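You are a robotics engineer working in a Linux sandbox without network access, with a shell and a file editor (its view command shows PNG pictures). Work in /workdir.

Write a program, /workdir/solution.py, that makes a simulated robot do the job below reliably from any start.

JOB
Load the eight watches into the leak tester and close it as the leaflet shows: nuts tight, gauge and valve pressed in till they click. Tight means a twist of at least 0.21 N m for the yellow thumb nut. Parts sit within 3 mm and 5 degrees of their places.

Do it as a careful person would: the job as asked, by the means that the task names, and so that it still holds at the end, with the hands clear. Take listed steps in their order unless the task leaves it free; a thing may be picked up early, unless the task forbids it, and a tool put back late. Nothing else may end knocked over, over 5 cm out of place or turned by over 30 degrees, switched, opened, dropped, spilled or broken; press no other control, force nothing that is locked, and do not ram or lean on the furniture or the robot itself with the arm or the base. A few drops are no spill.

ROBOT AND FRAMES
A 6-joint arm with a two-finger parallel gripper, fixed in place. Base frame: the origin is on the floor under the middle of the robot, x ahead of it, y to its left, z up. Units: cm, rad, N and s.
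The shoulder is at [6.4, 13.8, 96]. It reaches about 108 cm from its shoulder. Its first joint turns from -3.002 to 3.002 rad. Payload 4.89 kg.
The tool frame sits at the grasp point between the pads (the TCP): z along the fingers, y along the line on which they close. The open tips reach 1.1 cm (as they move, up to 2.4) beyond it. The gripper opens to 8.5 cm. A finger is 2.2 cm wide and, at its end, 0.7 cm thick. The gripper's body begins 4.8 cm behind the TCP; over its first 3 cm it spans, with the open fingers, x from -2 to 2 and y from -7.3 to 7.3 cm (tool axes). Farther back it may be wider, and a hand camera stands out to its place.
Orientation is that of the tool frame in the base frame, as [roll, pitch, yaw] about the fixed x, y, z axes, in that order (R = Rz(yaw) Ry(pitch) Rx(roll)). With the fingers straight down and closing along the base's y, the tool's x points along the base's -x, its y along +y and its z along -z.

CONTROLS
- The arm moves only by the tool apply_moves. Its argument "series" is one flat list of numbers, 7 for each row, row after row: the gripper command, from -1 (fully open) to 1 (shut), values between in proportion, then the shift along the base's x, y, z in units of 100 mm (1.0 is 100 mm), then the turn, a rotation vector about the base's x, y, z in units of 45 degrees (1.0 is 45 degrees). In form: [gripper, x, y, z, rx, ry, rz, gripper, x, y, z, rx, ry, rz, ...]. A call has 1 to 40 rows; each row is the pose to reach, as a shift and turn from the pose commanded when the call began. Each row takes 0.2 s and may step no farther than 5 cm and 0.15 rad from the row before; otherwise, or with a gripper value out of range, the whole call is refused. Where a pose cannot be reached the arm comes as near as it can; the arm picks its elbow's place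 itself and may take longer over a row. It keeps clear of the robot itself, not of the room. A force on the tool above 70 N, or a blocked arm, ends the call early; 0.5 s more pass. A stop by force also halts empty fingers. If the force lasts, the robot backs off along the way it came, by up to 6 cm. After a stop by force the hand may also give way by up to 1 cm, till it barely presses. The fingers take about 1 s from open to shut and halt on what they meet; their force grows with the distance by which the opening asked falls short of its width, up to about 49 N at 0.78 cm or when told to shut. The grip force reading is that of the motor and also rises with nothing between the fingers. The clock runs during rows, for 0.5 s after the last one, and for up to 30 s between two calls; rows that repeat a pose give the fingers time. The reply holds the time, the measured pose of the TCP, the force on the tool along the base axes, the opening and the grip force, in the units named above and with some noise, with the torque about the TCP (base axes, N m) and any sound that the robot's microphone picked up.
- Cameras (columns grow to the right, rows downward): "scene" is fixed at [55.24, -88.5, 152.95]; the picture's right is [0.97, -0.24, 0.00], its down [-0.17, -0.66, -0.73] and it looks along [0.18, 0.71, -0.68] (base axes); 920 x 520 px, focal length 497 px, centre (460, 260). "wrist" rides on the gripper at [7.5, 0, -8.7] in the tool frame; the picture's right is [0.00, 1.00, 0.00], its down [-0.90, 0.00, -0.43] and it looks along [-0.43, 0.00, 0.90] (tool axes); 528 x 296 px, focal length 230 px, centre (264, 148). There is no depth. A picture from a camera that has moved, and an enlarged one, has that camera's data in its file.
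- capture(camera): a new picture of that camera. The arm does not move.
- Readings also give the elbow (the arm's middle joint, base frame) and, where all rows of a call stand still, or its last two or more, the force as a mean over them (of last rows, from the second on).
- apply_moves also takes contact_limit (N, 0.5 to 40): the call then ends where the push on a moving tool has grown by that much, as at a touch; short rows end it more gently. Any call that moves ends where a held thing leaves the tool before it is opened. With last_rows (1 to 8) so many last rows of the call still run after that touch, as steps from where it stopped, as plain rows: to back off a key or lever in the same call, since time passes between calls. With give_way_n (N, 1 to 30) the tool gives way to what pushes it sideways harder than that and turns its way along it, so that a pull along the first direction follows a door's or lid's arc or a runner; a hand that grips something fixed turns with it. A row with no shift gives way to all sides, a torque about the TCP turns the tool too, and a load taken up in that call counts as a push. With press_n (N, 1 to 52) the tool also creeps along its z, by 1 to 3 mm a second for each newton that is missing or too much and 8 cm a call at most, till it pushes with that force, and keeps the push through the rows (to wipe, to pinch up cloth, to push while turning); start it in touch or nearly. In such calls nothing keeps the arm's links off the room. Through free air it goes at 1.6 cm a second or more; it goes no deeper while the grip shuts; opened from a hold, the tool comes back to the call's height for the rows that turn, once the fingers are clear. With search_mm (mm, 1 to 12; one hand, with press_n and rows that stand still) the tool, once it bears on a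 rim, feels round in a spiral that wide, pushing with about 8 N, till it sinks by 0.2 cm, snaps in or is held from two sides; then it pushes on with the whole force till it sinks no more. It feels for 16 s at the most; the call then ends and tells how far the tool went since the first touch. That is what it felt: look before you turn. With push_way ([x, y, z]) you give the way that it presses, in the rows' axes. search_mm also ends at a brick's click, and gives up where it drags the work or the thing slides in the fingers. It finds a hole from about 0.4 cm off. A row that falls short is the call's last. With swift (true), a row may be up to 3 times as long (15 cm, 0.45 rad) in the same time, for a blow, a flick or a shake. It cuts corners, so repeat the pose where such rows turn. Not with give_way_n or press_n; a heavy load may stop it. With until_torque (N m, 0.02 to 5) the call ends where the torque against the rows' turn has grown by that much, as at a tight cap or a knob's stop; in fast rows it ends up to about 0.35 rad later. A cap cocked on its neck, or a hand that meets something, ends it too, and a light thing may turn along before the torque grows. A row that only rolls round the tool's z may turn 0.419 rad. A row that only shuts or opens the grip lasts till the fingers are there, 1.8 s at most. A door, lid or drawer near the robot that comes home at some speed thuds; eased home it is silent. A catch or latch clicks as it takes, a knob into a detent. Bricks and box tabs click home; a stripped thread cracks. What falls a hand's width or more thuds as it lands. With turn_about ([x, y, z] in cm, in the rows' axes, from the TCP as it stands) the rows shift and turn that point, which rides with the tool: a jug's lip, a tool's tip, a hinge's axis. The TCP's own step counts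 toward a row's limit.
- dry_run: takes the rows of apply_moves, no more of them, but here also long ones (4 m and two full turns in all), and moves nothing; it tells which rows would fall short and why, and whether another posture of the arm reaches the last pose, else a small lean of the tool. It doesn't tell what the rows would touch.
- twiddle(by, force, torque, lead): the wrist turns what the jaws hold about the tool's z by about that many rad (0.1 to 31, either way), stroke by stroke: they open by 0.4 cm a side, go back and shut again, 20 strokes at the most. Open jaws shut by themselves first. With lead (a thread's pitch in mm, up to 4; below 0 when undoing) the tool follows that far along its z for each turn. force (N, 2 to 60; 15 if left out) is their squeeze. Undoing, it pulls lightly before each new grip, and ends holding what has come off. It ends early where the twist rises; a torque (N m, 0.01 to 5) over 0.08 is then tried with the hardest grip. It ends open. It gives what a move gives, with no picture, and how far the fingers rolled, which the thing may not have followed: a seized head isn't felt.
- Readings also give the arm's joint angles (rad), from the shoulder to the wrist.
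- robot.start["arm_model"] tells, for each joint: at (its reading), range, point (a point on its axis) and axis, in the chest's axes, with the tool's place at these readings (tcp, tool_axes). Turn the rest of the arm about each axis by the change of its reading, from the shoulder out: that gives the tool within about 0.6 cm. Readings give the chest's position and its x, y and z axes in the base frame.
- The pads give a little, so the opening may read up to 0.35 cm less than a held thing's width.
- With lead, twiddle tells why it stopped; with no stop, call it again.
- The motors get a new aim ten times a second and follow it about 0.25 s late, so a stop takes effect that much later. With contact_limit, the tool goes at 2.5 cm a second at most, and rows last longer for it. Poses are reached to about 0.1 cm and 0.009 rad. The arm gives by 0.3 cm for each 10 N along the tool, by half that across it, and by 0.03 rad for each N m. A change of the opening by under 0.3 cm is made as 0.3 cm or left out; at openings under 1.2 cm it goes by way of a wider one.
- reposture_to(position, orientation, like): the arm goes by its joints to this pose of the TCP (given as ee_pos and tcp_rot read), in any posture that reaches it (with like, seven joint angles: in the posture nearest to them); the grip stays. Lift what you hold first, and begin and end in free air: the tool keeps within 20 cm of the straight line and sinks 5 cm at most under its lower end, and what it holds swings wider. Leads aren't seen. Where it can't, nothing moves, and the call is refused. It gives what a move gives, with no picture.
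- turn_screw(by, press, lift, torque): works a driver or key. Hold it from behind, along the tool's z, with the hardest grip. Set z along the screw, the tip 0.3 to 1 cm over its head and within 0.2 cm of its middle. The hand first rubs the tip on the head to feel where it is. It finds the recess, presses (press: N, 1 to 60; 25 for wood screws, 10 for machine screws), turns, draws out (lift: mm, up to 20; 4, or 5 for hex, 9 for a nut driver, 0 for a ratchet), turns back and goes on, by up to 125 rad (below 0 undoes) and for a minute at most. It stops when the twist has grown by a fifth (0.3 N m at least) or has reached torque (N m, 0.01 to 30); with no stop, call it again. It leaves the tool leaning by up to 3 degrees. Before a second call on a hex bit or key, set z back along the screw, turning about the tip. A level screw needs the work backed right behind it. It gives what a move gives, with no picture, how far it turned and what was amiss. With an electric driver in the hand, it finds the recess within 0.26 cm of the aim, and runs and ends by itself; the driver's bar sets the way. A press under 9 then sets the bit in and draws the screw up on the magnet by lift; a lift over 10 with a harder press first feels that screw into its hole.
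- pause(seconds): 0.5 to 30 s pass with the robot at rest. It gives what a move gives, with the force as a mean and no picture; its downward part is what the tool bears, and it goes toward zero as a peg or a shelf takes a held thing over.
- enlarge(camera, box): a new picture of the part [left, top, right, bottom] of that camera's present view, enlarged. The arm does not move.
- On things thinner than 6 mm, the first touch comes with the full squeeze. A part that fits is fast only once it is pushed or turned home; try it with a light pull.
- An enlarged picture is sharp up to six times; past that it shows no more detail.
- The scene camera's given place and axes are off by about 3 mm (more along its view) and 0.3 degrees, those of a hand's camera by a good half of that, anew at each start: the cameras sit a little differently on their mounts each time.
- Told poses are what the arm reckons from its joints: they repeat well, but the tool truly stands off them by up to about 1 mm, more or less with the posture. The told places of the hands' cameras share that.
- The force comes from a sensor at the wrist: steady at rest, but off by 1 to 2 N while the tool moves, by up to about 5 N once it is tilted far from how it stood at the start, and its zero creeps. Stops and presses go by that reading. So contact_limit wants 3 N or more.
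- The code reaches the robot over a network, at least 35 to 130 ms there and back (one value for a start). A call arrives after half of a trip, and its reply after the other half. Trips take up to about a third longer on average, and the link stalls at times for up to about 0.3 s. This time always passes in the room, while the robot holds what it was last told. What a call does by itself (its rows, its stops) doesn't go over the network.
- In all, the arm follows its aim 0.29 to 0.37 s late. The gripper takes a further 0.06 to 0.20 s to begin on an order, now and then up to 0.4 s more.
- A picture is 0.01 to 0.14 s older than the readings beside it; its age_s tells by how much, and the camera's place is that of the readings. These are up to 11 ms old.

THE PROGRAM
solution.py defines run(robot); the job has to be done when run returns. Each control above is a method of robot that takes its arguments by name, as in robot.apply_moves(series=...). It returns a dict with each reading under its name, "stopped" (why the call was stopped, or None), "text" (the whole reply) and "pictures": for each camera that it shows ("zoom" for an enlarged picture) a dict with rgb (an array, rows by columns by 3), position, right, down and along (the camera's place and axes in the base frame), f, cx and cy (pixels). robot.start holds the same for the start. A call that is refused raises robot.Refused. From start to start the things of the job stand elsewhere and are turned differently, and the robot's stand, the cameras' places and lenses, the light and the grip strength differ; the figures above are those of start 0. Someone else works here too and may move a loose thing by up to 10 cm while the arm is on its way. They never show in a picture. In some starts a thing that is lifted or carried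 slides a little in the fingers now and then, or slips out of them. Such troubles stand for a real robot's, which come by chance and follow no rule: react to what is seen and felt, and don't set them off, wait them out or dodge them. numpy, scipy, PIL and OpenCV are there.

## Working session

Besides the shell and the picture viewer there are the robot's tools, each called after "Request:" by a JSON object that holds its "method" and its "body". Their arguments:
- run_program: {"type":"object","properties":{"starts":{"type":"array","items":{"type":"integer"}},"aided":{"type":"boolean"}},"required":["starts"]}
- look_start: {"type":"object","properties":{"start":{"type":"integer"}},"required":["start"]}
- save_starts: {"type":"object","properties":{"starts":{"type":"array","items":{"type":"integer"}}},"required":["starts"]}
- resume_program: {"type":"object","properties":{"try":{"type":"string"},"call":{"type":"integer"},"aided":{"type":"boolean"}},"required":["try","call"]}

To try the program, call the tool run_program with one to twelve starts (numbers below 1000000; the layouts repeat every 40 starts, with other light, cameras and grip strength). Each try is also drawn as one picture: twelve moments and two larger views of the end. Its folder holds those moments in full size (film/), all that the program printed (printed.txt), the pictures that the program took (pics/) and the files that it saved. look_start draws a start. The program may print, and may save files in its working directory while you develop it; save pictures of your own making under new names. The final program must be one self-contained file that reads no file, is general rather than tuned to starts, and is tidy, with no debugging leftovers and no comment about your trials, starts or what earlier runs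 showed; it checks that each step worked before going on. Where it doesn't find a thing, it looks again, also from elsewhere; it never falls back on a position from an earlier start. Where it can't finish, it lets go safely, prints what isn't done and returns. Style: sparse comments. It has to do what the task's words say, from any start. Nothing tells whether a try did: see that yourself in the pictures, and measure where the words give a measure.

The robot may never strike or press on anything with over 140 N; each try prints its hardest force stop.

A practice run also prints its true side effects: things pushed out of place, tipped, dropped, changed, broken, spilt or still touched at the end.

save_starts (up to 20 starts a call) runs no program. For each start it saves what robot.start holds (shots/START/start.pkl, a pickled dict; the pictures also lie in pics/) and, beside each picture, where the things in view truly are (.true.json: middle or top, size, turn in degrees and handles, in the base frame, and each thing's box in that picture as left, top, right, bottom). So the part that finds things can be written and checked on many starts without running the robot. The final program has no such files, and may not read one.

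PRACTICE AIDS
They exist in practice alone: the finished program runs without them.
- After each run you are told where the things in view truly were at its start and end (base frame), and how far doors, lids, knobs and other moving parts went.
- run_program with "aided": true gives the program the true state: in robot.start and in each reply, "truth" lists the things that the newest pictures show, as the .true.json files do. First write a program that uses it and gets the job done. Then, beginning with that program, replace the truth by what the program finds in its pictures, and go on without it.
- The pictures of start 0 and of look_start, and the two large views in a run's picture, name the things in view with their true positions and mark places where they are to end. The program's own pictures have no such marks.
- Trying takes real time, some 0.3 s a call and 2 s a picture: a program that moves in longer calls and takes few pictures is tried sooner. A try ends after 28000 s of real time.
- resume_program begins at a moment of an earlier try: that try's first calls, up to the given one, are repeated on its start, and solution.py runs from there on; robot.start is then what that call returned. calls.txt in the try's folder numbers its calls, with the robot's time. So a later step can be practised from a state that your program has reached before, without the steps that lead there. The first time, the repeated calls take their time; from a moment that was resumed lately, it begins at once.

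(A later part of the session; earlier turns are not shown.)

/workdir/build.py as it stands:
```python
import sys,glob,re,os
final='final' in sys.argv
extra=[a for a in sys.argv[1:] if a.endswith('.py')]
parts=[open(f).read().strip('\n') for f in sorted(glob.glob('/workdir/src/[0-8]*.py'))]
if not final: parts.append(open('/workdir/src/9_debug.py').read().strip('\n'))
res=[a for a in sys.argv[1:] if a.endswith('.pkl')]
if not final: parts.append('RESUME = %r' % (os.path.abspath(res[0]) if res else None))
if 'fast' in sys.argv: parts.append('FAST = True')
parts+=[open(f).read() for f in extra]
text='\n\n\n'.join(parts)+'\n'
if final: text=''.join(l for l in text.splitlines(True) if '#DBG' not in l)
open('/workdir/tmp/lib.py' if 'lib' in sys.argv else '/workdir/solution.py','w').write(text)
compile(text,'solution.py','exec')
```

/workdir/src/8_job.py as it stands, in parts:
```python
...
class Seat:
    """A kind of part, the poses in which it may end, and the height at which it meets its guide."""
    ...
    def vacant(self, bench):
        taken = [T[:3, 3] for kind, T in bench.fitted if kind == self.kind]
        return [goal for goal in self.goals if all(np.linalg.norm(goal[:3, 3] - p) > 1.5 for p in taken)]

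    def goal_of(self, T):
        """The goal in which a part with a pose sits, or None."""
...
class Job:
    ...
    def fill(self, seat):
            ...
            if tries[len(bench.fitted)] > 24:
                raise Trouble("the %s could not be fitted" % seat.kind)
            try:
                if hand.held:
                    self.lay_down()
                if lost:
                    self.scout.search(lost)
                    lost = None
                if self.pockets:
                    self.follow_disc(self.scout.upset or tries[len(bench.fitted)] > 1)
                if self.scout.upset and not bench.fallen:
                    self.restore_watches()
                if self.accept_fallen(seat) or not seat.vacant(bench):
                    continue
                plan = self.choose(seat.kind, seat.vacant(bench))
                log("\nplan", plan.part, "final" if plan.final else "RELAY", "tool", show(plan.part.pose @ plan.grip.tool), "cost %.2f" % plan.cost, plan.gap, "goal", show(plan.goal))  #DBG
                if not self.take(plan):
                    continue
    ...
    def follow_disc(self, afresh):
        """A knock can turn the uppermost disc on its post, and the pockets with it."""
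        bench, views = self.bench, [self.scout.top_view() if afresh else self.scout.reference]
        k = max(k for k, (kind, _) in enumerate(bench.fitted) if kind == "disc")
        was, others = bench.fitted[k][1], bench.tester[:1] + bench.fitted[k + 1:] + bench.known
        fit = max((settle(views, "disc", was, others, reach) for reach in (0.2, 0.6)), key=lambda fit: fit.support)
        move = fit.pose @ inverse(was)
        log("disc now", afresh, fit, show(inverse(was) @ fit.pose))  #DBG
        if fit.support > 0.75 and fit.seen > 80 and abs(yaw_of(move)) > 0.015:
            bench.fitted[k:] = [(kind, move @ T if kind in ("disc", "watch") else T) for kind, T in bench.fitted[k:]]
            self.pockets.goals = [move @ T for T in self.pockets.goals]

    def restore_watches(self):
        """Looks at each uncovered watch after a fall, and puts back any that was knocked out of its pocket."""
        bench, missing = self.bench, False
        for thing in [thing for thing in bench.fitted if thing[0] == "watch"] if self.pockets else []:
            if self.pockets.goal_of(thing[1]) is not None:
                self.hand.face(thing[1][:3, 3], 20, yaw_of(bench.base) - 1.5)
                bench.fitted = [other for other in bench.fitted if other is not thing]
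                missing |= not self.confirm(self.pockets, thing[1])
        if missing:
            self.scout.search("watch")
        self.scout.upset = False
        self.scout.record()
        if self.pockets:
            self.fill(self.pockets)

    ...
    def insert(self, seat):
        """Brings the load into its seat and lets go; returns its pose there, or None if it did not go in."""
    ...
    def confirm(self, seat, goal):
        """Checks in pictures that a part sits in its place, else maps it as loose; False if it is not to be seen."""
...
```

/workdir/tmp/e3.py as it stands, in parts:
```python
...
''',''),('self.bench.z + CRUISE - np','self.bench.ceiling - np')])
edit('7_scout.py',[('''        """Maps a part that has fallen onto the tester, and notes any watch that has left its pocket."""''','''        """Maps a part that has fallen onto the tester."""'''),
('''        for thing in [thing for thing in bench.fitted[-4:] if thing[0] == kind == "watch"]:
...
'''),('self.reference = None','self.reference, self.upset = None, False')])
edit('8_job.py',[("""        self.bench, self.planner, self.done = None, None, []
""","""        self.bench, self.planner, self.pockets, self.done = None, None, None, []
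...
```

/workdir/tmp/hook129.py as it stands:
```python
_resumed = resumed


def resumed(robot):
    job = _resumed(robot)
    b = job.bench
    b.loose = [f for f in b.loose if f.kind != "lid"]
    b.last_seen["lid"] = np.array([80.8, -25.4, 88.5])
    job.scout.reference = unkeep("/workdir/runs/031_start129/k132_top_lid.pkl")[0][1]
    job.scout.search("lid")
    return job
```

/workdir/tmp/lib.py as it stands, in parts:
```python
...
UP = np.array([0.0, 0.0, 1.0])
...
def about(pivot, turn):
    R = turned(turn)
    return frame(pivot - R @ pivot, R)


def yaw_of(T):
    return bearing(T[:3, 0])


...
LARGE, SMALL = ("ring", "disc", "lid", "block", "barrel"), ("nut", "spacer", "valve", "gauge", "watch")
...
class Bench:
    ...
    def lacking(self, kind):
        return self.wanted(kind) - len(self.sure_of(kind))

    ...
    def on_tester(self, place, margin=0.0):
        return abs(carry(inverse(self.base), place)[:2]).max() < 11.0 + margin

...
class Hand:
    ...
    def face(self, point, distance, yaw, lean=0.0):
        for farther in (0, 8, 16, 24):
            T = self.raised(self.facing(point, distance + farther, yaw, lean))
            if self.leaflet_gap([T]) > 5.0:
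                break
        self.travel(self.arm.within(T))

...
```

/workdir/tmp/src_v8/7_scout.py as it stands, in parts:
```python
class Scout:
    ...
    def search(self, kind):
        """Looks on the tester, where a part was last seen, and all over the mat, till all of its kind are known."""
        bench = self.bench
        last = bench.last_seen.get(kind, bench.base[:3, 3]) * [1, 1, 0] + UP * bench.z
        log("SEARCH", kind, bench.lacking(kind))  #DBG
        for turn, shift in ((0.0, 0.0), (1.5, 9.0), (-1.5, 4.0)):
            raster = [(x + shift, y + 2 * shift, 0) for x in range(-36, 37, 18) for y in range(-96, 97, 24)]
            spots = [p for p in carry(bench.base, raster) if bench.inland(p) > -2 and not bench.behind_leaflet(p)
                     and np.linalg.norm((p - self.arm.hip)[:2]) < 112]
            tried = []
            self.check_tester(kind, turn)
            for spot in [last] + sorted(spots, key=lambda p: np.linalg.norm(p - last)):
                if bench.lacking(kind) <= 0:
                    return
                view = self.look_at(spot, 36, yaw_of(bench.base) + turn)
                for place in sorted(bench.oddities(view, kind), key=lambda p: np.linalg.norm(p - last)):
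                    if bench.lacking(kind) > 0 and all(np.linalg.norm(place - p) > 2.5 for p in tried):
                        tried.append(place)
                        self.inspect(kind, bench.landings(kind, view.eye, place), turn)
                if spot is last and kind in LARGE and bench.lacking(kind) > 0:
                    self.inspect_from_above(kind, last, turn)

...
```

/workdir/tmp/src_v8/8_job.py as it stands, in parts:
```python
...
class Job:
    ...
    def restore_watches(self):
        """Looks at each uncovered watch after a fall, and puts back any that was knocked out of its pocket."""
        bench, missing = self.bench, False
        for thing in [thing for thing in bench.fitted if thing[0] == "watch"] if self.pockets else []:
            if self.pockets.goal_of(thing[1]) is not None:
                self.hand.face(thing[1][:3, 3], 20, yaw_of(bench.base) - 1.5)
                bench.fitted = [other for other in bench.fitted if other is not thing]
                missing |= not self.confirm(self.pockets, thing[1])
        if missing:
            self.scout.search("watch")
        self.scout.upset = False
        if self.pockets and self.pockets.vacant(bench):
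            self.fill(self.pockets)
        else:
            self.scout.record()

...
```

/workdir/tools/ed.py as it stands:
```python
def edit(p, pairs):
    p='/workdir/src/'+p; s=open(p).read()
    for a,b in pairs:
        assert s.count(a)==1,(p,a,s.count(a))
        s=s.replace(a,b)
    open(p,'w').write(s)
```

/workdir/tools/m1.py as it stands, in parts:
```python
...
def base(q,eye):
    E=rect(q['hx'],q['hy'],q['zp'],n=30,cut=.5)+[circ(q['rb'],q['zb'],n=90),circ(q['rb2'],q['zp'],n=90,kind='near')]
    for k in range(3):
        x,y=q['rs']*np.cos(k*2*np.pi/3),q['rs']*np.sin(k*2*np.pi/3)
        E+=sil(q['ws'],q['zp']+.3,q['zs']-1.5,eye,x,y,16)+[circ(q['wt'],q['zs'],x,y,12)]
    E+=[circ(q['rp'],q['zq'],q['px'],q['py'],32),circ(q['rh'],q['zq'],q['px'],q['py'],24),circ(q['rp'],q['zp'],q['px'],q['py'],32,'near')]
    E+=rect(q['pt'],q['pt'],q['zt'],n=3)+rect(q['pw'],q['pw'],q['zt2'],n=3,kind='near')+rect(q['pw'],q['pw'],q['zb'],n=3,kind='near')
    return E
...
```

```bash
cd /workdir && python3 - <<'EOF'
import sys
sys.path.insert(0,'tools')
from ed import edit
edit('8_job.py',[
('''                if self.pockets:
                    self.follow_disc(''','''                if self.pockets and self.pockets.vacant(bench):
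                    self.follow_disc('''),
('if fit.support > 0.75 and fit.seen > 80 and abs(yaw_of(move)) > 0.015:','if fit.support > 0.9 and fit.seen > 100 and abs(yaw_of(move)) > 0.015:'),
('''            if self.pockets.goal_of(thing[1]) is not None:
                self.hand.face(thing[1][:3, 3], 20, yaw_of(bench.base) - 1.5)
                bench.fitted = [other for other in bench.fitted if other is not thing]
                missing |= not self.confirm(self.pockets, thing[1])
''','''            if self.pockets.goal_of(thing[1]) is not None:
                play = [about(bench.base[:3, 3], UP * turn) @ thing[1] for turn in np.linspace(-0.15, 0.15, 7)]
                self.hand.face(thing[1][:3, 3], 20, yaw_of(bench.base) - 1.5)
                bench.fitted = [other for other in bench.fitted if other is not thing]
                missing |= not self.confirm(Seat("watch", play, 0.5), thing[1])
'''),
])
edit('7_scout.py',[
('if spot is last and kind in LARGE and bench.lacking(kind) > 0:','if spot is last and (kind in LARGE or bench.on_tester(last)) and bench.lacking(kind) > 0:'),
])
EOF
python3 build.py tmp/hook129.py fast runs/031_start129/c493.pkl
```

```text
(no output)
```

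Request:
{"method": "resume_program", "body": {"try": "031_start129", "call": 531}}

```text
start 129: the program ran to its end; ended at 1612 s after 299 calls; force stops 0; side effects: none; picture: runs/035_start129/film.png
truly, at the start (base frame, cm): red sealing ring middle [86.9, 23.3, 75.5], turned 17.0 degrees; clear pressure barrel middle [85.5, 4.2, 77.5], turned 87.0 degrees; blue pressure lid middle [86.0, -40.1, 75.7], turned 166.0 degrees; carousel disc middle [66.7, 22.4, 74.8], turned -36.0 degrees; orange spacer middle [67.1, -11.8, 74.6], turned -64.0 degrees; sealed grey watch middle [65.5, -33.8, 74.5], turned -107.0 degrees; sealed grey watch middle [62.5, -40.8, 74.5], turned -132.0 degrees; sealed grey watch middle [79.7, -56.1, 74.5], turned -105.0 degrees; sealed grey watch middle [87.3, -57.9, 74.5], turned -177.0 degrees; carousel disc middle [68.3, 2.0, 74.8], turned -91.0 degrees; orange spacer middle [60.6, -14.0, 74.6], turned 36.0 degrees; sealed grey watch middle [67.4, -20.7, 74.5], turned 1.0 degrees; sealed grey watch middle [69.7, -44.0, 74.5], turned -73.0 degrees; sealed grey watch middle [64.6, -72.8, 74.5], turned -121.0 degrees; sealed grey watch middle [69.6, -59.8, 74.5], turned -73.0 degrees; yellow thumb nut middle [61.5, -58.5, 74.9], turned 91.0 degrees
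truly, at the end (base frame, cm): red sealing ring middle [81.1, -18.5, 75.8], turned -12.0 degrees; clear pressure barrel middle [81.0, -18.5, 79.6], turned 75.0 degrees; blue pressure lid middle [80.2, -19.8, 84.3], turned 150.0 degrees; carousel disc middle [81.0, -18.6, 80.4], turned 0.0 degrees; carousel disc middle [81.1, -18.6, 77.6], turned -90.0 degrees; sealed grey watch middle [77.2, -18.6, 77.7], turned 180.0 degrees; yellow thumb nut middle [76.4, -10.5, 85.6], turned 129.0 degrees; yellow thumb nut middle [76.4, -26.5, 85.6], turned -52.0 degrees; yellow thumb nut middle [90.2, -18.5, 85.6], turned 129.0 degrees; pressure gauge middle [81.0, -18.5, 86.9], turned -131.0 degrees; red relief valve middle [71.2, -27.0, 77.9], turned 163.0 degrees; fitting holder middle [62.5, -24.5, 74.9], turned -90.0 degrees; leaflet middle [115.6, -17.0, 87.3], turned -90.0 degrees
```

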